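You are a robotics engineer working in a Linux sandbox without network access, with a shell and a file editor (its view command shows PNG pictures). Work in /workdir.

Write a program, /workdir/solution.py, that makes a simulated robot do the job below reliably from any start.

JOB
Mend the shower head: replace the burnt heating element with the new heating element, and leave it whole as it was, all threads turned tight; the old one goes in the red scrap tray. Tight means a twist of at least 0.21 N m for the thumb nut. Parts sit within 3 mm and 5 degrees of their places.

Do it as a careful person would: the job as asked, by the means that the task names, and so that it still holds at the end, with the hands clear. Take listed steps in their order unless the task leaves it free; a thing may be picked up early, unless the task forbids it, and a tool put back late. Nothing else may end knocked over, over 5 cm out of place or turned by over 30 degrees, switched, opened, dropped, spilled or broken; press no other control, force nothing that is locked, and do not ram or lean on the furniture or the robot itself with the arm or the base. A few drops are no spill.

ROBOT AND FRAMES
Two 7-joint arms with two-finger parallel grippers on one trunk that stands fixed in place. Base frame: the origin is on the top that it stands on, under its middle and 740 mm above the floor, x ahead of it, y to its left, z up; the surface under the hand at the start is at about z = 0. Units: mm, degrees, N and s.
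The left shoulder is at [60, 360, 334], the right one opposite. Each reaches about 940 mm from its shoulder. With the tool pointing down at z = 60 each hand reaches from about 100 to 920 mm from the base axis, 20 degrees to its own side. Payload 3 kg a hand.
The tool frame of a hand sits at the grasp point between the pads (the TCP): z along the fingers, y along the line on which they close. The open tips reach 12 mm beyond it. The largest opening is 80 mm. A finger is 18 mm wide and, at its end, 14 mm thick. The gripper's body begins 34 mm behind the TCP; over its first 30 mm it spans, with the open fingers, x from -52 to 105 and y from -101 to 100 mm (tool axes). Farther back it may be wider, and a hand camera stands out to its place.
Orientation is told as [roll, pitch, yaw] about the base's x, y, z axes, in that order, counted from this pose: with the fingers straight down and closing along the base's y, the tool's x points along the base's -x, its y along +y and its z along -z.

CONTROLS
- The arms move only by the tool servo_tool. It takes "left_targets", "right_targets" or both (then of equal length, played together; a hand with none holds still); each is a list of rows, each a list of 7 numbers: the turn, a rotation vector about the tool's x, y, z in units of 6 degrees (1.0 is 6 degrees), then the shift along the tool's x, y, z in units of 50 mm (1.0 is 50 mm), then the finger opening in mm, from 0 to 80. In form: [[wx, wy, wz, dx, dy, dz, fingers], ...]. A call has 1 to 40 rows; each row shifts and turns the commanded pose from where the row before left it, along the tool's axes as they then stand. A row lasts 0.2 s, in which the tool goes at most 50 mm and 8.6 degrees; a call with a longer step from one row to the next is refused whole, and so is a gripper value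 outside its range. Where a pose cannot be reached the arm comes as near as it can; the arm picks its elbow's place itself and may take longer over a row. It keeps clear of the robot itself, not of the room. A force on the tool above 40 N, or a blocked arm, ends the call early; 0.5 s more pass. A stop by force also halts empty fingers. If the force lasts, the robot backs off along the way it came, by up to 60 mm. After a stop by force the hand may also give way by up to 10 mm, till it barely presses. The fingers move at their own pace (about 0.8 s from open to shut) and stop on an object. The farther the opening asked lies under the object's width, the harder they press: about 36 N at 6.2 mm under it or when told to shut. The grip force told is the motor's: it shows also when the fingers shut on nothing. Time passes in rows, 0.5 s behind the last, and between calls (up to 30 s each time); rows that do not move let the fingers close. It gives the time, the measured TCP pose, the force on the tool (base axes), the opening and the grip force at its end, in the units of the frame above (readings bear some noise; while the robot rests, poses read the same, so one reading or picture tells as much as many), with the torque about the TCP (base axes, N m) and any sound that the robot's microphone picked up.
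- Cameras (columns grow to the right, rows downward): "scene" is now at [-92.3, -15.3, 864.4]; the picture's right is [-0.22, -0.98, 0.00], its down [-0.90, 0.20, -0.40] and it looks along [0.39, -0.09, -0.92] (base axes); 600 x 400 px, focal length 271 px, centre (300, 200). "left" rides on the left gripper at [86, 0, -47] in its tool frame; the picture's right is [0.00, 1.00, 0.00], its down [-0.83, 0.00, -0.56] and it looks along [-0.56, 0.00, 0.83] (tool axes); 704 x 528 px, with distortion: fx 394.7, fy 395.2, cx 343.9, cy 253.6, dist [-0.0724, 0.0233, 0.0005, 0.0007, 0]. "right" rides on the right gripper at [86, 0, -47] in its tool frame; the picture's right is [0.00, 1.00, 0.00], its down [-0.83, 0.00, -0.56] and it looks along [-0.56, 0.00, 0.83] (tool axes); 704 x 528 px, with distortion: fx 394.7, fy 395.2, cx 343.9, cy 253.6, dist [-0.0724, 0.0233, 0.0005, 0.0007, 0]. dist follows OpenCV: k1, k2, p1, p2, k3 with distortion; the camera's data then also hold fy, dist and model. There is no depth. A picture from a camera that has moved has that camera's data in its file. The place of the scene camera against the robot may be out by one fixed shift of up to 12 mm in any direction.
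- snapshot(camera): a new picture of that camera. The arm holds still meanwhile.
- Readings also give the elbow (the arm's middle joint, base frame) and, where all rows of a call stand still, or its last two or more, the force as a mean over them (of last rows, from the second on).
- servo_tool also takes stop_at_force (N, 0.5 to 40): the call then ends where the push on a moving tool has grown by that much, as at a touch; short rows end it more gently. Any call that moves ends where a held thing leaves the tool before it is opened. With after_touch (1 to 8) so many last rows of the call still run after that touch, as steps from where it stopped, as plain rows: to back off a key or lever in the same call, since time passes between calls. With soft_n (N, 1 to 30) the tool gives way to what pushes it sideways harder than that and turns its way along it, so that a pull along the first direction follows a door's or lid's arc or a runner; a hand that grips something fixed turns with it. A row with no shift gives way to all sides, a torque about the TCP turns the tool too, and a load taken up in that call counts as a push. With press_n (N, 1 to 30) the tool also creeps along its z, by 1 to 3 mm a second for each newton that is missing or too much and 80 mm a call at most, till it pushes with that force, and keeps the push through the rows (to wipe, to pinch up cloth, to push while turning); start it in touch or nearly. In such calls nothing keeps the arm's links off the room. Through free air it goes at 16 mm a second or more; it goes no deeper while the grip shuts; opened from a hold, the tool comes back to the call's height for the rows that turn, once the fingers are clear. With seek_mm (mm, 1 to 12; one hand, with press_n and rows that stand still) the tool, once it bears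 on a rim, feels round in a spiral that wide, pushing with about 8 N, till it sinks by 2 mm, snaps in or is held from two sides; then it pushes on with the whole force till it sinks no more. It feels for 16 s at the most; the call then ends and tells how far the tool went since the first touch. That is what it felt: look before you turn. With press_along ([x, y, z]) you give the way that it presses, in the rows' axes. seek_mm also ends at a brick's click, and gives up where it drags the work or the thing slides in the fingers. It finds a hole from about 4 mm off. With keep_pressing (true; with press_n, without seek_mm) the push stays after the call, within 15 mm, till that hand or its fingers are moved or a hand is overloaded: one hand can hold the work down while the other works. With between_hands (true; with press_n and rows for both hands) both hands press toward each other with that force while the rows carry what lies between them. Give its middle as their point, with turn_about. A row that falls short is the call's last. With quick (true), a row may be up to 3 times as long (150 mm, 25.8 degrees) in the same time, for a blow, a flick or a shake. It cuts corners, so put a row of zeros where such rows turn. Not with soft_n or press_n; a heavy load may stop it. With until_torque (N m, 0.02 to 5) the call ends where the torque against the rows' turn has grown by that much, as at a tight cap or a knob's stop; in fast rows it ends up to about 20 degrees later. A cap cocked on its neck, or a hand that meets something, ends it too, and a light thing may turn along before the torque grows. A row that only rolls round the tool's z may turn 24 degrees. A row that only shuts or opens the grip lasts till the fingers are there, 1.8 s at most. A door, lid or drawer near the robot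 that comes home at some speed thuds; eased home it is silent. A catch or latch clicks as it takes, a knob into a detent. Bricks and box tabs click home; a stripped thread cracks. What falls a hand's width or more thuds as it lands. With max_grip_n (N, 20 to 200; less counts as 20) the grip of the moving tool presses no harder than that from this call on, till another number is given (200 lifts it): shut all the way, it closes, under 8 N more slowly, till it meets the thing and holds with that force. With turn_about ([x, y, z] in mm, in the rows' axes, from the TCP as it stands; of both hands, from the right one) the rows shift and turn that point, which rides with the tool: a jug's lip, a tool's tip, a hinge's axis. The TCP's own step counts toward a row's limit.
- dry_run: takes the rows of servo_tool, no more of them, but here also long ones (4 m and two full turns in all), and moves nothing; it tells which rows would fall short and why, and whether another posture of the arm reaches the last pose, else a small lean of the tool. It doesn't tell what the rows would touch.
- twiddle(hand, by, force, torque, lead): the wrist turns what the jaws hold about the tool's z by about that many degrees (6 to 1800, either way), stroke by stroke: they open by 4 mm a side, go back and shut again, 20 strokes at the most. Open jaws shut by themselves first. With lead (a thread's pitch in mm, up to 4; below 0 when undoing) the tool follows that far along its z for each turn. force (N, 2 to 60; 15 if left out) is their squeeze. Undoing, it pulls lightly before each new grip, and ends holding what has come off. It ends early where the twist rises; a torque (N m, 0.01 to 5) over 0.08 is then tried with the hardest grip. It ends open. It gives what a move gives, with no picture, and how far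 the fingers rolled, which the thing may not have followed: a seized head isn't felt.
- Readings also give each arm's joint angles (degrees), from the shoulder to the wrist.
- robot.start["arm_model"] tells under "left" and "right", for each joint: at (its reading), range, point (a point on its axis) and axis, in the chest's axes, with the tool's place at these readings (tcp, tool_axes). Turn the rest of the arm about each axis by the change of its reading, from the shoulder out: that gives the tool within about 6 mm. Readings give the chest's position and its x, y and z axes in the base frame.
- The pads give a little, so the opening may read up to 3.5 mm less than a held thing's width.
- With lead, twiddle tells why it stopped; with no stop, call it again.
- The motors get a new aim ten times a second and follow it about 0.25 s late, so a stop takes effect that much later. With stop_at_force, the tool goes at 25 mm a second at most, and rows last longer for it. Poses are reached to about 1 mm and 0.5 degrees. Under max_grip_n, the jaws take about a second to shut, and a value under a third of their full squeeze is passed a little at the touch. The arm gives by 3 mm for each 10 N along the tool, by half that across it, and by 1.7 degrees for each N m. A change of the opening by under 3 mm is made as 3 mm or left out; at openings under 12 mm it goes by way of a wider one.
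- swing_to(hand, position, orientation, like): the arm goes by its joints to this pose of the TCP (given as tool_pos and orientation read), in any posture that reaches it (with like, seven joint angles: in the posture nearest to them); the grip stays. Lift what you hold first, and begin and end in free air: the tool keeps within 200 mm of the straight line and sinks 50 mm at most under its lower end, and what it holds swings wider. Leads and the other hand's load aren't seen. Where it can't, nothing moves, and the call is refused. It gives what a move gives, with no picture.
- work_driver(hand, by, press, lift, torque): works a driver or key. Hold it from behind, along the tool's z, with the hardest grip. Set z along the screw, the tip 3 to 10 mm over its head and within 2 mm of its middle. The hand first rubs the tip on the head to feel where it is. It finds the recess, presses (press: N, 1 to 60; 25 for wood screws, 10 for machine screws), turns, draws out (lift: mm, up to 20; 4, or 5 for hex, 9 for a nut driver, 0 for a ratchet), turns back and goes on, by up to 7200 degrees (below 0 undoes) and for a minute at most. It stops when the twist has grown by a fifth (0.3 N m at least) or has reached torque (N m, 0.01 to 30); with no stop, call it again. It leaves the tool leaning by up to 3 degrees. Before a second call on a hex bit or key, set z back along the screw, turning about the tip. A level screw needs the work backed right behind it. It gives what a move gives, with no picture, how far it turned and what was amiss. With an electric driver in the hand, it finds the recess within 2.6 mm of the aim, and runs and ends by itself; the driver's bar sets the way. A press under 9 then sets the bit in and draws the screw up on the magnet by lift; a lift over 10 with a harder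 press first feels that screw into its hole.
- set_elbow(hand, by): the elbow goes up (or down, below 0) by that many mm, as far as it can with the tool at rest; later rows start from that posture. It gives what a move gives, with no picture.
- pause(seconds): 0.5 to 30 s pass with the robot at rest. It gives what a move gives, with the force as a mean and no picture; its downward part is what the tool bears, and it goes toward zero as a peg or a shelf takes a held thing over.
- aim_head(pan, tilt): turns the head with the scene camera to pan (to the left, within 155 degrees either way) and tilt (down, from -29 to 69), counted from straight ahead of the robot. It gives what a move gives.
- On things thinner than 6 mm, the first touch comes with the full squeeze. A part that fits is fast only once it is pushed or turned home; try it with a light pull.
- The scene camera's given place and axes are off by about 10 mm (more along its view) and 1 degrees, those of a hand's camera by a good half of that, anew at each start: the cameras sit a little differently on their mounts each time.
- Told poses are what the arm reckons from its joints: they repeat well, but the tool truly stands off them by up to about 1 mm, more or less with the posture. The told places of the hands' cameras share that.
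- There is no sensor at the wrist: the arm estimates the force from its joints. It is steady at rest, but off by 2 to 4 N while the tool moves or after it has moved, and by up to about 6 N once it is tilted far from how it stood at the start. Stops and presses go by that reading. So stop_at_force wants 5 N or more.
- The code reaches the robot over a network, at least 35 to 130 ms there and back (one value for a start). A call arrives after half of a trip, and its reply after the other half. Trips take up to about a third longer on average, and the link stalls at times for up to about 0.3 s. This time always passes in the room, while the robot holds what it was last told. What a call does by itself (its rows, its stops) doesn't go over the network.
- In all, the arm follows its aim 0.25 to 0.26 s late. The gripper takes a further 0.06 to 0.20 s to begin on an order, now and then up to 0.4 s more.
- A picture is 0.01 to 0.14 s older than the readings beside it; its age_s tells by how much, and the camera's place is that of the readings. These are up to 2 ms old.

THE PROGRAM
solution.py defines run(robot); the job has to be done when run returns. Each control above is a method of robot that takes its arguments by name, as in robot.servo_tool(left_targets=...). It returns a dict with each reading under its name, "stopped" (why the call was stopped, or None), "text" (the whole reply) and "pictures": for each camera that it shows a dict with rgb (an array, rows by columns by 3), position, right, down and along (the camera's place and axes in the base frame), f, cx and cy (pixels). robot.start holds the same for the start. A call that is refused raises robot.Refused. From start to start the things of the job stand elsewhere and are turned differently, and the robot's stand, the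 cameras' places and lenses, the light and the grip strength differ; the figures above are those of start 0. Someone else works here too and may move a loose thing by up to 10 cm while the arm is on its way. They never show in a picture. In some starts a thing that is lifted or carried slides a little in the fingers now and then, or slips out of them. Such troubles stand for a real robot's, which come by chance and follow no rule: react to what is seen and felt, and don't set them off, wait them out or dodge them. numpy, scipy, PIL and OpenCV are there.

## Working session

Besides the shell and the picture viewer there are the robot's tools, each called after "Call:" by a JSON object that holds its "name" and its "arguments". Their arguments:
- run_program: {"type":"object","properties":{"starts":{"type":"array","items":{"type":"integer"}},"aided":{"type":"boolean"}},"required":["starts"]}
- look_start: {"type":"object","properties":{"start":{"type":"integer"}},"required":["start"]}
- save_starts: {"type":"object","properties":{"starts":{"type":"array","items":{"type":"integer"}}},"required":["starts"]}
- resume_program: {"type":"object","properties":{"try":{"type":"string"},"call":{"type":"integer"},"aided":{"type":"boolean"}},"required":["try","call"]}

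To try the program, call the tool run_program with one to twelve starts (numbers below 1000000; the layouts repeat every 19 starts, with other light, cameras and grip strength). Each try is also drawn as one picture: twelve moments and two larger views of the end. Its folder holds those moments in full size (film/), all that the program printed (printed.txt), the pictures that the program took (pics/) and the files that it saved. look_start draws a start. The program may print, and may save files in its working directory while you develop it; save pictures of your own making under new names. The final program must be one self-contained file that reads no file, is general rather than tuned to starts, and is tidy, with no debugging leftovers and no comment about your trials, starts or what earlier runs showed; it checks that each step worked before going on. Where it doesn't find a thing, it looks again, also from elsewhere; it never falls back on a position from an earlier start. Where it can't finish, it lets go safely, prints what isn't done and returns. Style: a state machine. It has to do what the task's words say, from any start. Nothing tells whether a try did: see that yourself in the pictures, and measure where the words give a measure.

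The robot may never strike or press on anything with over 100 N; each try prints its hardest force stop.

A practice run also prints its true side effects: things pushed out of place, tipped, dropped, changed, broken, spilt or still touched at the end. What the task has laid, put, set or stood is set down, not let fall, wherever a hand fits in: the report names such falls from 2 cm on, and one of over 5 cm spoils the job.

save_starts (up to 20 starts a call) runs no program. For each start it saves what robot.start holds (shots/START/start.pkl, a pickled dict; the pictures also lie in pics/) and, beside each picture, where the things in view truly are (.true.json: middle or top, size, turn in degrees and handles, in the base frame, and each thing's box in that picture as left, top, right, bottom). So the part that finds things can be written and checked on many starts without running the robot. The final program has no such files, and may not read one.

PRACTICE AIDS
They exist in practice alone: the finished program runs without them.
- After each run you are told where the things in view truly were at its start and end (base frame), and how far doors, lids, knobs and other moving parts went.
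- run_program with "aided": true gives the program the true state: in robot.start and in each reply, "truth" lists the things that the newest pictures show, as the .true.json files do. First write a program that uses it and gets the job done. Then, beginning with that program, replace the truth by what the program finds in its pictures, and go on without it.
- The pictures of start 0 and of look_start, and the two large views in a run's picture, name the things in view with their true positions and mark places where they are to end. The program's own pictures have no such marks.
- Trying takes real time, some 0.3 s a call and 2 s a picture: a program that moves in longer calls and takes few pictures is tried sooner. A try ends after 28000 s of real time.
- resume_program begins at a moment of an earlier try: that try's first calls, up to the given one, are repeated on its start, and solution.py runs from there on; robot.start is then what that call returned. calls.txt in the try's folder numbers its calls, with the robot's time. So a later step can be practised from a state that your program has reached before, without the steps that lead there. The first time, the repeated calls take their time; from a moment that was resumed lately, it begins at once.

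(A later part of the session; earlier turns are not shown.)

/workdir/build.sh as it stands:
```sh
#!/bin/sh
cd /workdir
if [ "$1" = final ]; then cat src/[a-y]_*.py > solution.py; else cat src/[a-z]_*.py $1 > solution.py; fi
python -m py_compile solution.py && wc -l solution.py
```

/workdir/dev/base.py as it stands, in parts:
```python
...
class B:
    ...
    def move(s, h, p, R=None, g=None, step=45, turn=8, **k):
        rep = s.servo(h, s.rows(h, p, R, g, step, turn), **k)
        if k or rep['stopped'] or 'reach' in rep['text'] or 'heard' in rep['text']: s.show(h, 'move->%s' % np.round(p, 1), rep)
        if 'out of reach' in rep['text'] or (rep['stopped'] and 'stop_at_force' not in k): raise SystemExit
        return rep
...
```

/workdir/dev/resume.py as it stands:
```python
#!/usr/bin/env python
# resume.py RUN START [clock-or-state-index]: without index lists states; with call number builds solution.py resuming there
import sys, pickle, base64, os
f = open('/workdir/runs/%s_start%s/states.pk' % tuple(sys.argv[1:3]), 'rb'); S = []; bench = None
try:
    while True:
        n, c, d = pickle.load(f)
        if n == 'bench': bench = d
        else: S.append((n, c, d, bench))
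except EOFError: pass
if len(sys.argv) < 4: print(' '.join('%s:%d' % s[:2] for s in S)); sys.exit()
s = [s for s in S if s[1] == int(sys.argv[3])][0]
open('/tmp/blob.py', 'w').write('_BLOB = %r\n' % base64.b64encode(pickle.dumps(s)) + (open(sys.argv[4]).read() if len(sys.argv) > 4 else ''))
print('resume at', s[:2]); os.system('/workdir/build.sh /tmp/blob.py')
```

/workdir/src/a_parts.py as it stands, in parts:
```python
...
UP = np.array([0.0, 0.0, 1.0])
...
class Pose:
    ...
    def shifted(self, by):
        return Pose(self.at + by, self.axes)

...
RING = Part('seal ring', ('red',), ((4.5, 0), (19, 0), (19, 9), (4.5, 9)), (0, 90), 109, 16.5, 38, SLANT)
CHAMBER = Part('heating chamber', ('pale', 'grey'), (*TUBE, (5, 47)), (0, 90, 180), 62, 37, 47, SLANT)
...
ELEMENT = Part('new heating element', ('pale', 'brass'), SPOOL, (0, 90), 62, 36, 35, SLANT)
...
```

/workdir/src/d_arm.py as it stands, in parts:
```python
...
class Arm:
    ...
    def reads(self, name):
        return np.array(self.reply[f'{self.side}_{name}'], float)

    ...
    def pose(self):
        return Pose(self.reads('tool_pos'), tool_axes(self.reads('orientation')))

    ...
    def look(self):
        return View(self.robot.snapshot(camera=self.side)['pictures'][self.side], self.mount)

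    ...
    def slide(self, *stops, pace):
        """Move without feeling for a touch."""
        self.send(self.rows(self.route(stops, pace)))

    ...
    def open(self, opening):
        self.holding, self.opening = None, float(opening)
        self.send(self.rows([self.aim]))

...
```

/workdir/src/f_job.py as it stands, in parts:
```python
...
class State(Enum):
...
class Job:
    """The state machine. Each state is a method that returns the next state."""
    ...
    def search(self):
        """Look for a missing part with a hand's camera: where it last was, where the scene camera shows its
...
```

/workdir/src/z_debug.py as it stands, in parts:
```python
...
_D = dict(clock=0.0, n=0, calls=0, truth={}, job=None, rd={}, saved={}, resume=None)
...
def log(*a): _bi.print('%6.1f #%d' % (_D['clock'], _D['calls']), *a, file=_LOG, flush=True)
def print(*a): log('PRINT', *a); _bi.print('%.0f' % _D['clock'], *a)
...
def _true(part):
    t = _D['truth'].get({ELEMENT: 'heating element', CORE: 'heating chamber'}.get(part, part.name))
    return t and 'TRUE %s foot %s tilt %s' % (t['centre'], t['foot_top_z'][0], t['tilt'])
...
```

Call:
{"name": "run_program", "arguments": {"starts": [0,3,7,10,11,12,20,23,27,28,32,33], "aided": true}}

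```text
start 0: the program ran to its end; ended at 776 s after 387 calls; force stops 0; side effects: none; picture: runs/043_start0/film.png
truly, at the start (base frame, mm): heating element middle [227.0, 206.0, 21.0], turned -1.0 degrees; spray head middle [270.0, 40.0, 120.0], turned -90.0 degrees; thumb nut middle [270.0, 40.0, 158.0], turned -90.0 degrees; end cap middle [270.0, 40.0, 175.0], turned -90.0 degrees; scrap top [320.0, -260.0, 4.0], turned -90.0 degrees; washer tin middle [640.0, 500.0, 159.0], turned -90.0 degrees; putty tin middle [640.0, -480.0, 146.0], turned -90.0 degrees; shower leaflet middle [619.0, 53.0, 133.0], turned -91.0 degrees
truly, at the end (base frame, mm): spray head middle [270.0, 40.0, 120.0], turned -95.0 degrees; thumb nut middle [270.0, 40.0, 158.0], turned -42.0 degrees; end cap middle [270.0, 40.0, 175.0], turned -125.0 degrees; burnt heating element middle [312.0, -254.0, 25.0], turned -125.0 degrees; scrap top [320.0, -260.0, 4.0], turned -90.0 degrees
776 The shower head is mended, and the burnt element lies in the scrap tray.

start 3: the program ran to its end; ended at 555 s after 323 calls; force stops 0; side effects: none; picture: runs/043_start3/film.png
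truly, at the start (base frame, mm): heating element middle [384.0, 307.0, 21.0], turned 61.0 degrees; spray head middle [220.0, 40.0, 120.0], turned -90.0 degrees; thumb nut middle [220.0, 40.0, 158.0], turned -90.0 degrees; end cap middle [220.0, 40.0, 175.0], turned -90.0 degrees; scrap top [270.0, -260.0, 4.0], turned -90.0 degrees; washer tin middle [590.0, 500.0, 159.0], turned -90.0 degrees; shower leaflet middle [517.0, 11.0, 133.0], turned -84.0 degrees; putty tin middle [590.0, -480.0, 146.0], turned -90.0 degrees
truly, at the end (base frame, mm): heating element middle [220.0, 40.0, 83.0], turned -84.0 degrees; heating chamber middle [78.0, -79.0, 24.0], turned -112.0 degrees; seal ring middle [51.0, -54.0, 18.0], turned -117.0 degrees; filter screen middle [209.0, 239.0, 8.0], turned -142.0 degrees; spray head middle [389.0, -401.0, 32.0], turned -164.0 degrees; thumb nut middle [311.0, 282.0, 6.0], turned -164.0 degrees; end cap middle [310.0, -121.0, 9.0], turned -58.0 degrees; burnt heating element middle [261.0, -256.0, 25.0], turned -91.0 degrees; scrap top [270.0, -260.0, 4.0], turned -90.0 degrees
465 heating chamber with its seal ring: it slipped out of the fingers
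553 no hand can get at the heating chamber
553 Given up: no hand can get at the heating chamber.
553 Not in the head: heating chamber, seal ring, filter screen, spray head, thumb nut, end cap

start 7: the program ran to its end; ended at 882 s after 459 calls; force stops 0; side effects: none; picture: runs/043_start7/film.png
truly, at the start (base frame, mm): heating element middle [84.0, 168.0, 21.0], turned 29.0 degrees; spray head middle [270.0, 90.0, 120.0], turned -90.0 degrees; thumb nut middle [270.0, 90.0, 158.0], turned -90.0 degrees; end cap middle [270.0, 90.0, 175.0], turned -90.0 degrees; scrap top [320.0, -210.0, 4.0], turned -90.0 degrees; washer tin middle [640.0, 550.0, 159.0], turned -90.0 degrees; putty tin middle [640.0, -430.0, 146.0], turned -90.0 degrees; shower leaflet middle [543.0, 102.0, 133.0], turned -97.0 degrees; grease tin middle [640.0, 680.0, 139.0], turned -90.0 degrees
truly, at the end (base frame, mm): filter screen middle [270.0, 91.0, 126.0], turned -77.0 degrees; spray head middle [269.0, 90.0, 120.0], turned -93.0 degrees; thumb nut middle [270.0, 90.0, 158.0], turned 37.0 degrees; end cap middle [270.0, 90.0, 175.0], turned -90.0 degrees; burnt heating element middle [304.0, -209.0, 25.0], turned -136.0 degrees; scrap top [320.0, -210.0, 4.0], turned -90.0 degrees
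215 thumb nut: it slipped out of the fingers
542 heating chamber with its seal ring: it does not go down the rod
882 The shower head is mended, and the burnt element lies in the scrap tray.

start 10: the program ran to its end; ended at 1090 s after 542 calls; force stops 1, the hardest at 40 N; side effects: none; picture: runs/043_start10/film.png
truly, at the start (base frame, mm): heating element middle [333.0, 197.0, 21.0], turned -104.0 degrees; spray head middle [270.0, 40.0, 120.0], turned -90.0 degrees; thumb nut middle [270.0, 40.0, 158.0], turned -90.0 degrees; end cap middle [270.0, 40.0, 175.0], turned -90.0 degrees; scrap top [320.0, -260.0, 4.0], turned -90.0 degrees; washer tin middle [640.0, 500.0, 159.0], turned -90.0 degrees; shower leaflet middle [608.0, 37.0, 133.0], turned -84.0 degrees; putty tin middle [640.0, -480.0, 146.0], turned -90.0 degrees
truly, at the end (base frame, mm): spray head middle [270.0, 40.0, 120.0], turned -100.0 degrees; thumb nut middle [270.0, 40.0, 158.0], turned -129.0 degrees; end cap middle [270.0, 40.0, 175.0], turned -88.0 degrees; burnt heating element middle [318.0, -261.0, 25.0], turned -122.0 degrees; scrap top [320.0, -260.0, 4.0], turned -90.0 degrees
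225 thumb nut: stopped in row 12 (right hand): the force on the tool passed its limit at 40 N (the readings are from after the stop); the commanded pose is now the measured one
670 heating chamber with its seal ring: it does not go down the rod
1090 The shower head is mended, and the burnt element lies in the scrap tray.

start 11: the program ran to its end; ended at 985 s after 670 calls; force stops 0; side effects: none; picture: runs/043_start11/film.png
truly, at the start (base frame, mm): heating element middle [84.0, 156.0, 21.0], turned -111.0 degrees; spray head middle [220.0, 140.0, 120.0], turned -90.0 degrees; thumb nut middle [220.0, 140.0, 158.0], turned -90.0 degrees; end cap middle [220.0, 140.0, 175.0], turned -90.0 degrees; scrap top [270.0, -160.0, 4.0], turned -90.0 degrees; washer tin middle [590.0, 600.0, 159.0], turned -90.0 degrees; grease tin middle [590.0, 730.0, 139.0], turned -90.0 degrees; shower leaflet middle [501.0, 130.0, 133.0], turned -97.0 degrees; putty tin middle [590.0, -380.0, 146.0], turned -90.0 degrees
truly, at the end (base frame, mm): spray head middle [220.0, 139.0, 120.0], turned -85.0 degrees; thumb nut middle [220.0, 140.0, 158.0], turned 11.0 degrees; end cap middle [220.0, 140.0, 175.0], turned -93.0 degrees; burnt heating element middle [258.0, -160.0, 25.0], turned -70.0 degrees; scrap top [270.0, -160.0, 4.0], turned -90.0 degrees; putty tin middle [590.0, -380.0, 146.0], turned -90.0 degrees
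828 end cap: a pose is out of reach
841 end cap: a pose is out of reach
855 end cap: a pose is out of reach
870 end cap: a pose is out of reach
887 end cap: a pose is out of reach
985 The shower head is mended, and the burnt element lies in the scrap tray.

start 12: the program ran to its end; ended at 776 s after 395 calls; force stops 0; side effects: none; picture: runs/043_start12/film.png
truly, at the start (base frame, mm): heating element middle [96.0, 147.0, 21.0], turned -9.0 degrees; spray head middle [270.0, -210.0, 120.0], turned -90.0 degrees; thumb nut middle [270.0, -210.0, 158.0], turned -90.0 degrees; end cap middle [270.0, -210.0, 175.0], turned -90.0 degrees; scrap top [320.0, -510.0, 4.0], turned -90.0 degrees; washer tin middle [640.0, 250.0, 159.0], turned -90.0 degrees; shower leaflet middle [590.0, -189.0, 133.0], turned -100.0 degrees; red scrap tray middle [320.0, -510.0, 14.0], turned -90.0 degrees
truly, at the end (base frame, mm): spray head middle [270.0, -210.0, 120.0], turned -92.0 degrees; thumb nut middle [270.0, -210.0, 158.0], turned 7.0 degrees; end cap middle [270.0, -210.0, 175.0], turned -91.0 degrees; burnt heating element middle [308.0, -506.0, 25.0], turned -155.0 degrees; scrap top [320.0, -510.0, 4.0], turned -90.0 degrees
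776 The shower head is mended, and the burnt element lies in the scrap tray.

start 20: the program ran to its end; ended at 850 s after 443 calls; force stops 0; side effects: none; picture: runs/043_start20/film.png
truly, at the start (base frame, mm): heating element middle [209.0, 197.0, 21.0], turned 29.0 degrees; spray head middle [270.0, 90.0, 120.0], turned -90.0 degrees; thumb nut middle [270.0, 90.0, 158.0], turned -90.0 degrees; end cap middle [270.0, 90.0, 175.0], turned -90.0 degrees; scrap top [320.0, -210.0, 4.0], turned -90.0 degrees; washer tin middle [640.0, 550.0, 159.0], turned -90.0 degrees; shower leaflet middle [610.0, 81.0, 133.0], turned -100.0 degrees
truly, at the end (base frame, mm): filter screen middle [271.0, 90.0, 126.0], turned -90.0 degrees; spray head middle [270.0, 90.0, 120.0], turned -93.0 degrees; thumb nut middle [270.0, 90.0, 158.0], turned -61.0 degrees; end cap middle [270.0, 90.0, 175.0], turned -81.0 degrees; burnt heating element middle [310.0, -203.0, 25.0], turned -99.0 degrees; scrap top [320.0, -210.0, 4.0], turned -90.0 degrees
850 The shower head is mended, and the burnt element lies in the scrap tray.

start 23: the program ran to its end; ended at 725 s after 399 calls; force stops 0; side effects: none; picture: runs/043_start23/film.png
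truly, at the start (base frame, mm): heating element middle [170.0, 170.0, 21.0], turned 4.0 degrees; spray head middle [270.0, 40.0, 120.0], turned -90.0 degrees; thumb nut middle [270.0, 40.0, 158.0], turned -90.0 degrees; end cap middle [270.0, 40.0, 175.0], turned -90.0 degrees; scrap top [320.0, -260.0, 4.0], turned -90.0 degrees; washer tin middle [640.0, 500.0, 159.0], turned -90.0 degrees; putty tin middle [640.0, -480.0, 146.0], turned -90.0 degrees; grease tin middle [640.0, 630.0, 139.0], turned -90.0 degrees; shower leaflet middle [596.0, 24.0, 133.0], turned -79.0 degrees
truly, at the end (base frame, mm): spray head middle [270.0, 40.0, 120.0], turned -89.0 degrees; thumb nut middle [270.0, 40.0, 158.0], turned 142.0 degrees; end cap middle [270.0, 40.0, 175.0], turned -125.0 degrees; burnt heating element middle [305.0, -251.0, 25.0], turned -120.0 degrees; scrap top [320.0, -260.0, 4.0], turned -90.0 degrees
725 The shower head is mended, and the burnt element lies in the scrap tray.

start 27: the program ran to its end; ended at 790 s after 406 calls; force stops 0; side effects: none; picture: runs/043_start27/film.png
truly, at the start (base frame, mm): heating element middle [428.0, 202.0, 21.0], turned 119.0 degrees; spray head middle [270.0, -60.0, 120.0], turned -90.0 degrees; thumb nut middle [270.0, -60.0, 158.0], turned -90.0 degrees; end cap middle [270.0, -60.0, 175.0], turned -90.0 degrees; scrap top [320.0, -360.0, 4.0], turned -90.0 degrees; shower leaflet middle [573.0, -92.0, 133.0], turned -91.0 degrees; red scrap tray middle [320.0, -360.0, 14.0], turned -90.0 degrees; putty tin middle [640.0, -580.0, 146.0], turned -90.0 degrees
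truly, at the end (base frame, mm): spray head middle [270.0, -60.0, 120.0], turned -135.0 degrees; thumb nut middle [270.0, -60.0, 158.0], turned 54.0 degrees; end cap middle [270.0, -60.0, 175.0], turned -93.0 degrees; burnt heating element middle [314.0, -353.0, 25.0], turned -155.0 degrees; scrap top [320.0, -360.0, 4.0], turned -90.0 degrees
790 The shower head is mended, and the burnt element lies in the scrap tray.

start 28: the program ran to its end; ended at 841 s after 462 calls; force stops 1, the hardest at 40 N; side effects: none; picture: runs/043_start28/film.png
truly, at the start (base frame, mm): heating element middle [319.0, 299.0, 21.0], turned 25.0 degrees; spray head middle [220.0, 40.0, 120.0], turned -90.0 degrees; thumb nut middle [220.0, 40.0, 158.0], turned -90.0 degrees; end cap middle [220.0, 40.0, 175.0], turned -90.0 degrees; scrap top [270.0, -260.0, 4.0], turned -90.0 degrees; washer tin middle [590.0, 500.0, 159.0], turned -90.0 degrees; shower leaflet middle [529.0, 11.0, 133.0], turned -92.0 degrees; grease tin middle [590.0, 630.0, 139.0], turned -90.0 degrees; putty tin middle [590.0, -480.0, 146.0], turned -90.0 degrees
truly, at the end (base frame, mm): filter screen middle [220.0, 39.0, 126.0], turned -86.0 degrees; spray head middle [220.0, 40.0, 120.0], turned -91.0 degrees; thumb nut middle [220.0, 40.0, 158.0], turned -155.0 degrees; end cap middle [220.0, 40.0, 175.0], turned -89.0 degrees; burnt heating element middle [265.0, -256.0, 25.0], turned -97.0 degrees; scrap top [270.0, -260.0, 4.0], turned -90.0 degrees
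604 thumb nut: the fingers shut to 0 mm
841 The shower head is mended, and the burnt element lies in the scrap tray.

start 32: the program ran to its end; ended at 806 s after 435 calls; force stops 0; side effects: none; picture: runs/043_start32/film.png
truly, at the start (base frame, mm): heating element middle [384.0, 290.0, 21.0], turned -13.0 degrees; spray head middle [270.0, -10.0, 120.0], turned -90.0 degrees; thumb nut middle [270.0, -10.0, 158.0], turned -90.0 degrees; end cap middle [270.0, -10.0, 175.0], turned -90.0 degrees; scrap top [320.0, -310.0, 4.0], turned -90.0 degrees; washer tin middle [640.0, 450.0, 159.0], turned -90.0 degrees; putty tin middle [640.0, -530.0, 146.0], turned -90.0 degrees; shower leaflet middle [560.0, -9.0, 133.0], turned -92.0 degrees; red scrap tray middle [320.0, -310.0, 14.0], turned -90.0 degrees
truly, at the end (base frame, mm): heating element middle [271.0, -11.0, 83.0], turned -121.0 degrees; heating chamber middle [270.0, -10.0, 86.0], turned -90.0 degrees; seal ring middle [270.0, -10.0, 114.0], turned -90.0 degrees; filter screen middle [269.0, -10.0, 126.0], turned -94.0 degrees; spray head middle [270.0, -9.0, 120.0], turned -92.0 degrees; thumb nut middle [270.0, -10.0, 158.0], turned -113.0 degrees; end cap middle [270.0, -10.0, 175.0], turned -95.0 degrees; burnt heating element middle [308.0, -311.0, 25.0], turned -145.0 degrees; scrap top [320.0, -310.0, 4.0], turned -90.0 degrees
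805 The shower head is mended, and the burnt element lies in the scrap tray.

start 33: the program ran to its end; ended at 800 s after 455 calls; force stops 0; side effects: none; picture: runs/043_start33/film.png
truly, at the start (base frame, mm): heating element middle [144.0, -50.0, 21.0], turned 17.0 degrees; spray head middle [270.0, -10.0, 120.0], turned -90.0 degrees; thumb nut middle [270.0, -10.0, 158.0], turned -90.0 degrees; end cap middle [270.0, -10.0, 175.0], turned -90.0 degrees; scrap top [320.0, -310.0, 4.0], turned -90.0 degrees; shower leaflet middle [598.0, -4.0, 133.0], turned -93.0 degrees; putty tin middle [640.0, -530.0, 146.0], turned -90.0 degrees; red scrap tray middle [320.0, -310.0, 14.0], turned -90.0 degrees
truly, at the end (base frame, mm): spray head middle [271.0, -10.0, 120.0], turned -87.0 degrees; thumb nut middle [270.0, -10.0, 158.0], turned 115.0 degrees; end cap middle [270.0, -10.0, 175.0], turned 9.0 degrees; burnt heating element middle [308.0, -310.0, 25.0], turned -138.0 degrees; scrap top [320.0, -310.0, 4.0], turned -90.0 degrees
800 The shower head is mended, and the burnt element lies in the scrap tray.
```

```bash
cd /workdir; dev/lg 043 7 480 545 170 | grep -v " dry \|swing"; echo; dev/lg 043 10 612 672 170 | grep -v " dry \|swing"
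```

```text
 486.1 #274 l 40 {'saf': 6.0} p [270.0,89.9,153.8] o [0.2,47.1,-37.1] F [1.7,-0.8,1.7] Tz 0.2 gap 45.9 
 495.6 #275 l 3 {'press_n': 8,'seek_mm': 4} p [270.8,89.9,109.9] o [0.2,47.1,-37.2] F [2.2,-0.2,1.3] Tz 0.26 gap 45.9 the left tool went since the first touch: [0.3,0.8,-
 497.0 #276 l 4 p [270.6,89.9,111.8] o [0.3,47.1,-37.1] F [3.4,0.3,0.5] Tz 0.38 gap 45.9 
 498.2 #277 l 11 {'saf': 6.0} p [270.9,89.7,109.7] o [0.2,47.1,-37.1] F [3.7,0.4,0.5] Tz 0.52 gap 45.9 
 503.9 #278 l 3 {'press_n': 8,'seek_mm': 4} p [270.5,88.7,109.6] o [0.2,47.2,-37.3] F [4.2,-0.4,2.0] Tz 0.27 gap 45.9 the left tool went since the first touch: [-0.4,-1.4
 505.3 #279 l 4 p [270.8,89.8,111.5] o [0.2,47.2,-36.7] F [4.2,-0.5,0.7] Tz 0.32 gap 45.9 
 506.5 #280 l 11 {'saf': 6.0} p [270.7,89.4,109.7] o [0.2,47.2,-36.8] F [5.1,-1.3,1.4] Tz 0.32 gap 45.9 
 512.4 #281 l 3 {'press_n': 8,'seek_mm': 4} p [270.7,88.6,109.7] o [0.3,47.2,-36.8] F [2.3,-1.9,2.8] Tz -0.03 gap 45.9 the left tool went since the first touch: [-0.2,-1.
 513.8 #282 l 4 p [270.5,89.7,111.0] o [0.2,47.2,-36.7] F [1.4,-2.9,1.9] Tz -0.09 gap 45.9 
 515.1 #283 l 11 {'saf': 6.0} p [270.7,89.7,109.6] o [0.3,47.2,-36.7] F [1.1,-1.6,2.2] Tz 0.09 gap 45.9 
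 520.9 #284 l 3 {'press_n': 8,'seek_mm': 7} p [270.7,88.2,109.4] o [0.3,47.2,-36.7] F [0.4,-0.4,3.9] Tz 0.06 gap 45.9 the left tool went since the first touch: [0.0,-1.0,
 522.3 #285 l 4 p [270.5,90.0,111.6] o [0.2,47.2,-36.7] F [0.3,-0.5,1.4] Tz 0.02 gap 45.9 
 523.5 #286 l 11 {'saf': 6.0} p [270.3,89.8,109.3] o [0.3,47.2,-36.7] F [1.0,-1.0,2.2] Tz 0.12 gap 45.9 
 529.1 #287 l 3 {'press_n': 8,'seek_mm': 7} p [271.3,89.4,109.3] o [0.2,47.2,-36.8] F [-0.1,-1.5,1.8] Tz 0.01 gap 45.9 the left tool went since the first touch: [0.8,-0.6
 530.5 #288 l 4 p [270.4,89.3,111.3] o [0.2,47.2,-36.8] F [0.4,-1.7,0.3] Tz -0.04 gap 45.9 
 531.8 #289 l 11 {'saf': 6.0} p [270.6,90.0,109.2] o [0.2,47.2,-36.7] F [1.2,-1.4,1.7] Tz -0.07 gap 45.9 
 537.5 #290 l 3 {'press_n': 8,'seek_mm': 7} p [271.1,88.8,109.2] o [0.3,47.6,-36.8] F [0.0,0.2,3.4] Tz 0.02 gap 45.9 the left tool went since the first touch: [0.5,-1.2,-
 538.9 #291 l 4 p [271.0,89.9,111.2] o [0.1,46.8,-36.9] F [-0.5,0.7,1.7] Tz 0.08 gap 45.9 
 542.3 #292 l 14 p [270.7,90.2,227.6] o [0.1,46.8,-36.9] F [2.2,-0.9,3.0] Tz 0.19 gap 45.9 
 542.3 #292 PRINT core: it does not go down the rod
 542.3 #292 BACK_OFF core
 542.3 #293 CARRY core
 544.4 #294 l 6 p [270.2,90.5,239.0] o [0.1,46.8,-36.9] F [0.8,-1.3,4.0] Tz 0.0 gap 45.9 

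 620.0 #299 l 3 {'press_n': 8,'seek_mm': 4} p [270.1,40.1,127.7] o [-0.4,49.2,-42.1] F [0.2,0.9,5.0] Tz -0.05 gap 45.9 the left tool went since the first touch: [-0.1,0.1
 621.4 #300 l 4 p [270.4,39.8,128.0] o [-0.5,47.5,-42.2] F [0.9,-0.9,4.7] Tz -0.11 gap 45.9 
 622.2 #301 l 20 {'saf': 6.0} p [270.5,39.8,128.0] o [-0.5,47.3,-42.2] F [3.1,-0.3,-1.7] Tz 0.1 gap 45.9 
 635.7 #302 l 3 {'press_n': 8,'seek_mm': 4} p [270.6,39.6,127.5] o [0.3,47.0,-39.5] F [1.6,0.2,-0.4] Tz -0.07 gap 45.9 the left tool went since the first touch: [0.2,-0.1
 637.1 #303 l 4 p [270.2,40.6,129.0] o [0.2,47.0,-41.5] F [1.9,-0.4,-1.7] Tz -0.09 gap 45.7 
 638.4 #304 l 20 {'saf': 6.0} p [270.8,40.4,127.7] o [0.2,47.0,-41.5] F [1.2,0.3,-1.6] Tz -0.15 gap 45.7 
 649.1 #305 l 3 {'press_n': 8,'seek_mm': 7} p [270.6,39.7,125.9] o [-0.7,48.3,-42.2] F [0.9,0.8,0.6] Tz -0.17 gap 45.7 the left tool went since the first touch: [-0.1,-0.
 650.5 #306 l 4 p [270.6,39.8,127.4] o [-0.2,46.9,-41.8] F [2.4,0.1,-0.1] Tz 0.04 gap 45.7 
 651.6 #307 l 19 {'saf': 6.0} p [270.7,39.8,127.3] o [-0.2,46.6,-41.7] F [2.1,0.0,0.5] Tz -0.04 gap 45.7 
 657.2 #308 l 3 {'press_n': 8,'seek_mm': 7} p [270.9,39.9,127.0] o [0.0,46.7,-42.1] F [1.6,0.5,-1.0] Tz -0.24 gap 45.7 the left tool went since the first touch: [0.1,0.2,
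 658.6 #309 l 4 p [270.1,40.5,128.6] o [0.1,47.3,-41.6] F [1.7,0.0,-1.9] Tz -0.02 gap 45.7 
 659.9 #310 l 20 {'saf': 6.0} p [270.9,40.0,126.7] o [0.1,47.4,-41.6] F [1.6,1.0,-0.2] Tz 0.02 gap 45.7 
 665.8 #311 l 3 {'press_n': 8,'seek_mm': 7} p [270.8,40.0,126.6] o [-0.2,48.0,-41.8] F [0.6,2.3,1.4] Tz 0.0 gap 45.7 the left tool went since the first touch: [-0.1,0.0,0
 667.2 #312 l 4 p [270.4,39.9,128.7] o [0.2,46.9,-41.5] F [2.1,-1.0,-1.5] Tz -0.25 gap 45.7 
 670.2 #313 l 12 p [270.1,40.1,226.9] o [0.2,46.9,-41.5] F [2.6,-0.4,-2.1] Tz -0.02 gap 45.7 
 670.2 #313 PRINT core: it does not go down the rod
 670.2 #313 BACK_OFF core
 670.2 #314 CARRY core
```

```bash
cd /workdir; dev/lg 043 7 440 486.2 170 | grep -v " dry \|swing" | tail -21; dev/lg 043 7 543 570 170 | grep -v " dry \|swing" | head -9;  echo; dev/lg 043 10 565 620 170 | grep -v " dry \|swing" | tail -18;  dev/lg 043 10 671 700 170 | grep -v " dry \|swing" | head -9
```

```text
 449.5 #257 l 6 p [270.5,90.3,172.2] o [-0.5,46.9,-37.5] F [1.8,-1.7,2.1] Tz 0.21 gap 51.6 
 449.5 #258 best ting element [269.7 89.7 82.6] lean 0 0.85(0.55 0.90 0.76) | [292.2 41.6 17.5] lean 90 0.36(0.29 0.84 0.41) TRUE [270.0,90.0,83.0] foot 62.0 tilt 0
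 449.5 #258 LOOK_ROUND element
 451.5 #259 l 4 p [270.2,90.1,224.9] o [-0.5,46.9,-37.5] F [2.8,-0.4,2.0] Tz 0.27 gap 51.6 
 454.6 #261 l 12 p [380.0,359.8,540.7] o [0.1,-0.2,-0.1] F [2.6,1.3,1.4] Tz -0.05 gap 79.5 
 455.5 #263 CHOOSE 
 455.5 #264 move core ROD left [169.6 -39.6 37. ] [47. 0.] -> [270. 90.4 99. ] [47. 15.] cost 173 cpu 0.1
 455.5 #264 APPROACH core
 461.3 #265 l 22 p [169.4,-39.9,111.9] o [-0.1,47.0,-74.6] F [2.5,-1.7,1.6] Tz 0.31 gap 63.6 
 461.3 #266 best ts seal ring [169.8 -39.9 28. ] lean 0 1.14(0.80 0.98 0.00) | [171.6 -38. 28. ] lean 180 0.60(0.31 0.89 0.00) TRUE [170.0,-40.0,24.0] foot 0.0 tilt 0
 461.3 #266 GRASP core
 466.1 #267 l 17 {'saf': 10} p [170.0,-39.9,46.6] o [-0.1,47.0,-74.5] F [2.7,-1.2,0.7] Tz 0.32 gap 63.6 
 467.9 #268 l 6 {'saf': 10} p [169.9,-39.9,36.7] o [-0.1,47.0,-74.6] F [1.8,-0.3,2.0] Tz 0.33 gap 63.6 
 469.6 #269 l 1 {'max_grip_n': 200} p [169.9,-40.0,36.8] o [-0.1,46.9,-74.6] F [1.7,-0.3,2.2] Tz 0.33 gap 46.2 
 469.6 #269 CARRY core
 471.4 #270 l 6 p [170.0,-39.9,49.1] o [-0.1,46.9,-74.6] F [2.9,-0.7,1.3] Tz 0.29 gap 45.9 
 474.2 #271 l 11 p [169.7,-39.6,227.3] o [-0.1,46.9,-74.5] F [1.8,-0.9,1.3] Tz 0.15 gap 45.9 
 476.4 #272 l 8 p [269.9,89.4,226.9] o [0.2,47.1,-37.1] F [2.0,0.2,3.0] Tz 0.1 gap 45.9 
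 476.4 #272 FIT core
 477.8 #273 l 4 p [269.4,89.8,223.5] o [0.3,47.1,-37.1] F [2.8,-0.4,3.0] Tz 0.19 gap 45.9 
 486.1 #274 l 40 {'saf': 6.0} p [270.0,89.9,153.8] o [0.2,47.1,-37.1] F [1.7,-0.8,1.7] Tz 0.2 gap 45.9 
 544.4 #294 l 6 p [270.2,90.5,239.0] o [0.1,46.8,-36.9] F [0.8,-1.3,4.0] Tz 0.0 gap 45.9 
 545.4 #295 l 2 p [270.2,90.5,238.9] o [0.1,46.8,-36.9] F [1.0,-1.5,4.0] Tz 0.01 gap 45.9 
 547.6 #296 l 8 p [169.8,-39.8,226.8] o [0.3,46.9,-74.1] F [1.6,-2.4,1.7] Tz 0.32 gap 45.9 
 547.6 #296 SET_DOWN core
 556.2 #297 l 40 {'saf': 8} p [169.7,-39.6,68.7] o [0.3,46.9,-74.1] F [0.8,-2.2,0.8] Tz 0.17 gap 45.9 
 557.7 #298 l 4 {'saf': 8} p [169.8,-40.6,52.8] o [0.3,46.9,-74.1] F [1.9,-1.1,2.2] Tz 0.2 gap 45.9 
 559.4 #299 l 14 {'saf': 6.0} p [169.9,-40.0,47.3] o [0.3,46.9,-74.1] F [2.3,-0.8,2.9] Tz 0.17 gap 45.9 
 559.4 #299 LET_GO core
 560.4 #300 l 1 p [169.9,-40.0,47.3] o [0.3,46.9,-74.1] F [2.4,-0.8,3.3] Tz 0.17 gap 63.9 

 570.4 #286 l 25 p [188.4,-118.7,110.7] o [0.1,47.1,-75.1] F [1.2,1.0,0.7] Tz 0.06 gap 64.1 
 570.4 #287 best ts seal ring [ 190.6 -120.1 28. ] lean 0 1.16(0.82 0.98 0.00) | [ 191.2 -118.1 28. ] lean 180 0.66(0.33 0.96 0.00) TRUE [190.0,-119.0,24.0] foot 0.0 tilt
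 570.4 #287 GRASP core
 575.0 #288 l 17 {'saf': 10} p [188.9,-119.0,45.9] o [0.0,47.1,-75.0] F [0.8,-1.3,-1.1] Tz -0.25 gap 64.1 
 576.8 #289 l 6 {'saf': 10} p [188.8,-119.2,36.4] o [0.0,47.1,-75.1] F [2.4,1.2,-0.8] Tz 0.19 gap 64.1 
 578.5 #290 l 1 {'max_grip_n': 200} p [188.9,-119.2,36.5] o [0.0,47.1,-75.0] F [2.5,1.3,-0.8] Tz 0.19 gap 46.1 
 578.5 #290 CARRY core
 580.3 #291 l 6 p [189.2,-118.7,48.0] o [0.0,47.1,-75.0] F [1.2,1.3,-3.3] Tz -0.21 gap 46.1 
 583.1 #292 l 11 p [188.9,-119.0,226.9] o [0.1,47.1,-75.0] F [1.3,-1.1,-2.6] Tz 0.02 gap 46.1 
 585.3 #293 l 8 p [269.4,40.2,227.2] o [-0.4,46.9,-41.8] F [0.1,-0.4,-2.3] Tz -0.16 gap 46.1 
 585.3 #293 FIT core
 586.7 #294 l 4 p [269.0,40.2,222.0] o [-0.4,47.0,-41.9] F [2.2,0.1,-1.1] Tz -0.04 gap 46.1 
 595.5 #295 l 40 {'saf': 6.0} p [269.0,39.7,143.1] o [-0.3,47.0,-41.9] F [2.2,0.2,0.1] Tz -0.07 gap 46.1 
 600.3 #296 l 3 {'press_n': 8,'seek_mm': 4} p [270.1,40.3,127.5] o [-0.4,48.1,-41.9] F [1.6,1.1,1.2] Tz 0.06 gap 46.1 the left tool went since the first touch: [1.0,0.4,-
 601.7 #297 l 4 p [270.0,40.3,128.6] o [0.0,47.1,-41.6] F [1.5,-0.1,-0.6] Tz -0.1 gap 46.1 
 602.8 #298 l 20 {'saf': 6.0} p [270.1,40.3,128.4] o [0.0,47.1,-41.7] F [1.5,0.3,-0.6] Tz -0.07 gap 46.1 
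 620.0 #299 l 3 {'press_n': 8,'seek_mm': 4} p [270.1,40.1,127.7] o [-0.4,49.2,-42.1] F [0.2,0.9,5.0] Tz -0.05 gap 45.9 the left tool went since the first touch: [-0.1,0.1
 672.3 #315 l 6 p [269.5,40.0,238.1] o [0.2,46.9,-41.5] F [2.0,0.1,-2.1] Tz -0.13 gap 45.7 
 673.3 #316 l 2 p [269.5,40.0,238.0] o [0.2,46.9,-41.5] F [2.0,0.2,-2.0] Tz -0.13 gap 45.7 
 675.5 #317 l 8 p [189.2,-119.8,227.1] o [0.3,46.9,-74.7] F [1.3,1.5,-2.8] Tz -0.03 gap 45.7 
 675.5 #317 SET_DOWN core
 684.2 #318 l 40 {'saf': 8} p [189.4,-120.2,68.3] o [0.3,46.9,-74.6] F [2.1,1.0,-1.0] Tz 0.1 gap 45.7 
 685.8 #319 l 4 {'saf': 8} p [189.8,-120.3,52.7] o [0.3,46.9,-74.6] F [0.9,1.3,-0.3] Tz 0.11 gap 45.7 
 688.6 #320 l 14 {'saf': 6.0} p [189.2,-120.6,37.6] o [0.2,46.9,-74.6] F [1.2,-0.1,0.3] Tz -0.07 gap 45.7 
 688.6 #320 LET_GO core
 689.6 #321 l 1 p [189.1,-120.5,37.5] o [0.2,46.9,-74.6] F [1.2,0.1,0.0] Tz -0.08 gap 63.7 
```

```bash
cd /workdir; dev/resume.py 043 10 | tr ' ' '\n' | grep fit; cat > /tmp/p.py <<'EOF'
def _fit(self):
    arm = self.move.arm; _D['job'] = self
    arm.reply = self.robot.start; arm.aim = arm.pose
    def show(t): arm.look(); print(t, arm.pose.at, arm.reads('orientation'), arm.gap, arm.reads('wrist_force'), arm.reads('ft_torque').tolist(), _true(RING), _true(CHAMBER), _true(ELEMENT))
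    show('stuck')
    for k in range(8):
        arm.slide(arm.aim.shifted(-1.2 * UP), pace=2); show('down')
    return State.END
Job.fit = _fit
EOF
dev/resume.py 043 10 293 /tmp/p.py
```

```text
fit:271
fit:293
fit:337
fit:360
fit:382
fit:401
fit:526
1571 solution.py
resume at ('fit', 293)
```

Call:
{"name": "resume_program", "arguments": {"try": "043_start10", "call": 298, "aided": true}}

```text
start 10: the program ran to its end; ended at 616 s after 17 calls; force stops 1, the hardest at 40 N; side effects: du chamber is still touched; du seal is still touched; picture: runs/044_start10/film.png
truly, at the start (base frame, mm): heating element middle [333.0, 197.0, 21.0], turned -104.0 degrees; spray head middle [270.0, 40.0, 120.0], turned -90.0 degrees; thumb nut middle [270.0, 40.0, 158.0], turned -90.0 degrees; end cap middle [270.0, 40.0, 175.0], turned -90.0 degrees; scrap top [320.0, -260.0, 4.0], turned -90.0 degrees; washer tin middle [640.0, 500.0, 159.0], turned -90.0 degrees; shower leaflet middle [608.0, 37.0, 133.0], turned -84.0 degrees; putty tin middle [640.0, -480.0, 146.0], turned -90.0 degrees
truly, at the end (base frame, mm): heating chamber middle [271.0, 39.0, 113.0], turned -83.0 degrees; seal ring middle [270.0, 40.0, 156.0], turned -78.0 degrees; filter screen middle [413.0, -78.0, 8.0], turned -132.0 degrees; spray head middle [111.0, 161.0, 32.0], turned -74.0 degrees; thumb nut middle [232.0, 220.0, 6.0], turned -9.0 degrees; end cap middle [290.0, -140.0, 9.0], turned -83.0 degrees; burnt heating element middle [318.0, -261.0, 25.0], turned -122.0 degrees; scrap top [320.0, -260.0, 4.0], turned -90.0 degrees; red scrap tray middle [320.0, -260.0, 14.0], turned -90.0 degrees; shower leaflet middle [608.0, 37.0, 133.0], turned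 -84.0 degrees
0 stuck [270.2  40.2 128.5] [  0.   47.1 -41.7] 46.1 [ 1.5  0.3 -0.6] [0.31, 0.66, -0.07] TRUE [269.0, 41.0, 155.0] foot 151.0 tilt 0 TRUE [271.0, 40.0, 116.0] foot 92.0 tilt 0 TRUE [271.0, 40.0, 83.0] foot 62.0 tilt 0
605 down [270.3  40.1 128.5] [ -0.1  47.  -41.8] 46.1 [0.6 1.9 6.3] [0.37, 0.84, 0.05] TRUE [269.0, 41.0, 155.0] foot 151.0 tilt 0 TRUE [271.0, 39.0, 116.0] foot 92.0 tilt 0 TRUE [271.0, 40.0, 83.0] foot 62.0 tilt 0
606 down [270.3  40.1 128.5] [ -0.1  46.9 -41.7] 46.1 [0.6 1.4 5.2] [0.69, 0.88, -0.04] TRUE [269.0, 41.0, 155.0] foot 151.0 tilt 0 TRUE [271.0, 39.0, 116.0] foot 92.0 tilt 1 TRUE [271.0, 40.0, 83.0] foot 62.0 tilt 0
608 down [270.3  40.1 128.5] [ -0.1  46.9 -41.8] 45.9 [-0.3  2.6  9.5] [0.62, 0.86, -0.04] TRUE [269.0, 40.0, 155.0] foot 150.0 tilt 0 TRUE [271.0, 39.0, 116.0] foot 92.0 tilt 1 TRUE [271.0, 40.0, 83.0] foot 62.0 tilt 0
609 down [270.3  40.1 128.4] [ -0.2  47.  -41.8] 45.9 [-0.8  3.2 13.2] [0.65, 0.91, -0.04] TRUE [269.0, 40.0, 155.0] foot 150.0 tilt 1 TRUE [271.0, 39.0, 115.0] foot 92.0 tilt 1 TRUE [271.0, 40.0, 83.0] foot 62.0 tilt 0
611 down [270.3  40.  128.3] [ -0.2  47.1 -41.8] 45.9 [-1.4  3.7 16.4] [0.67, 0.93, -0.04] TRUE [269.0, 40.0, 155.0] foot 150.0 tilt 1 TRUE [271.0, 39.0, 115.0] foot 91.0 tilt 1 TRUE [271.0, 40.0, 83.0] foot 62.0 tilt 0
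612 down [270.5  40.  128. ] [ -0.2  47.1 -41.8] 45.9 [-1.5  4.2 19.2] [0.67, 0.96, -0.04] TRUE [269.0, 40.0, 155.0] foot 149.0 tilt 3 TRUE [271.0, 39.0, 115.0] foot 91.0 tilt 1 TRUE [271.0, 40.0, 83.0] foot 62.0 tilt 0
614 down [270.8  39.3 125.9] [ -0.3  47.5 -41.9] 45.7 [-1.1  2.2 17.7] [0.69, 1.01, -0.19] TRUE [270.0, 40.0, 156.0] foot 147.0 tilt 11 TRUE [271.0, 39.0, 113.0] foot 88.0 tilt 3 TRUE [271.0, 39.0, 83.0] foot 62.0 tilt 0
615 down [271.1  39.1 125.4] [ -0.1  47.1 -41.6] 45.7 [ 0.7  4.3 29.7] [-0.01, 0.52, -0.03] TRUE [270.0, 40.0, 156.0] foot 146.0 tilt 11 TRUE [271.0, 39.0, 113.0] foot 88.0 tilt 3 TRUE [271.0, 39.0, 83.0] foot 62.0 tilt 0
```

```bash
cd /workdir; cat > dev/fits.py <<'EOF'
import sys,glob,re
# fits.py runglob [part]: heights at which each fit stopped
for f in sorted(glob.glob('runs/%s/log.txt'%sys.argv[1])):
    cur=None; out=[]
    for l in open(f):
        m=re.match(r'\s*[\d.]+ #\d+ ([A-Z_]+) ?(.*)',l)
        if m and m.group(1)!='PRINT':
            if cur: out.append(cur)
            cur=m.group(2).split()[-1][:4]+':' if m.group(1)=='FIT' and (len(sys.argv)<3 or sys.argv[2] in l) else None
        elif cur and ('stop_at' in l or 'seek' in l):
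            z=re.search(r'p \[[^,]*,[^,]*, ([-\d.]+)',l).group(1); cur+=' %s%.0f'%('s' if 'seek' in l else '',float(z))
    print(f[5:-8],' | '.join(out))
EOF
python dev/fits.py '04[13]_*'; python dev/fits.py '031_*' chamber
```

```text
041_start11 
041_start2 elem: 213 s187 112 98 | ring: 147 144 s100 100 | scre: 196 s170 170 s138 138 | head: 195 s153 153 | nut: 172 | cap: 182
041_start4 elem: 187 s113 99 | ring: 147 144 s99 99 | scre: 170 s137 137 | head: 171 153 | nut: 172 | cap: 181
041_start6 elem: 186 s106 97 | ring: 147 144 s100 100 | scre: 137 | head: 171 153 | nut: 173 | cap: 182
043_start0 elem: 147 99 | ring: 169 s99 99 | scre: 196 s137 137 | head: 170 168 s151 151 | nut: 190 s174 174 | cap: 190 s181 181
043_start10 elem: 187 s107 98 | ring: 143 s128 128 s128 128 s128 128 s126 127 s127 127 s127 | ring: 147 143 s98 99 | scre: 170 s138 138 | head: 170 152 | nut: 189 s172 172 | cap: 192 s183 182
043_start11 elem: 187 s119 98 | ring: 147 99 | scre: 170 s138 138 | head: 196 s153 153 | nut: 174 | cap: 182
043_start12 elem: 186 s118 97 | ring: 147 99 | scre: 170 s137 137 | head: 195 s152 152 | nut: 174 | cap: 190 s182 182
043_start20 elem: 212 s212 212 s186 186 s106 98 | ring: 144 142 s98 98 | scre: 138 | head: 195 s169 169 s153 153 | nut: 191 s174 174 | cap: 181
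043_start23 elem: 146 98 | ring: 144 s100 100 | scre: 138 | head: 170 170 s153 153 | nut: 174 | cap: 182
043_start27 elem: 186 s110 97 | ring: 146 144 s99 99 | scre: 143 | head: 170 152 | nut: 172 | cap: 181
043_start28 elem: 140 99 | ring: 147 144 s99 99 | scre: 142 | head: 169 169 s152 152 | nut: 173 | cap: 182
043_start3 elem: 188 s114 99
043_start32 elem: 146 99 | ring: 147 100 | scre: 137 | head: 194 s152 152 | nut: 190 s174 174 | cap: 183
043_start33 elem: 186 s108 98 | ring: 140 97 | scre: 136 | head: 170 152 | nut: 173 | cap: 182
043_start7 elem: 186 s114 97 | ring: 154 s110 110 s110 110 s110 110 s109 109 s109 109 s109 | ring: 147 144 s100 100 | scre: 138 | head: 189 s152 152 | nut: 190 s174 174 | cap: 180
031_start1 ring: 98
031_start10 ring: 143 s99 99
031_start12 ring: 99
031_start13 ring: 97 s97 97 s97 97 s97 97 s97 97 s97
031_start2 ring: 144 s99 100
031_start3 ring: 99
031_start4 
031_start5 ring: 99
031_start6 
031_start7 
031_start8 
031_start9 ring: 100
```

```bash
cd /workdir; ls; wc -l src/*; cat src/build.sh 2>/dev/null; cat build.sh; ls runs | tail -20
```

```text
__pycache__
build.sh
dev
pics
runs
shots
solution.py
src
src_v1
start0
view
  133 src/a_parts.py
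  339 src/b_sight.py
   96 src/c_room.py
  188 src/d_arm.py
  311 src/e_plan.py
  390 src/f_job.py
  104 src/z_debug.py
 1561 total
#!/bin/sh
cd /workdir
if [ "$1" = final ]; then cat src/[a-y]_*.py > solution.py; else cat src/[a-z]_*.py $1 > solution.py; fi
python -m py_compile solution.py && wc -l solution.py
039_start5
040_start5
041_start11
041_start2
041_start4
041_start6
042_start11
043_start0
043_start10
043_start11
043_start12
043_start20
043_start23
043_start27
043_start28
043_start3
043_start32
043_start33
043_start7
044_start10
```

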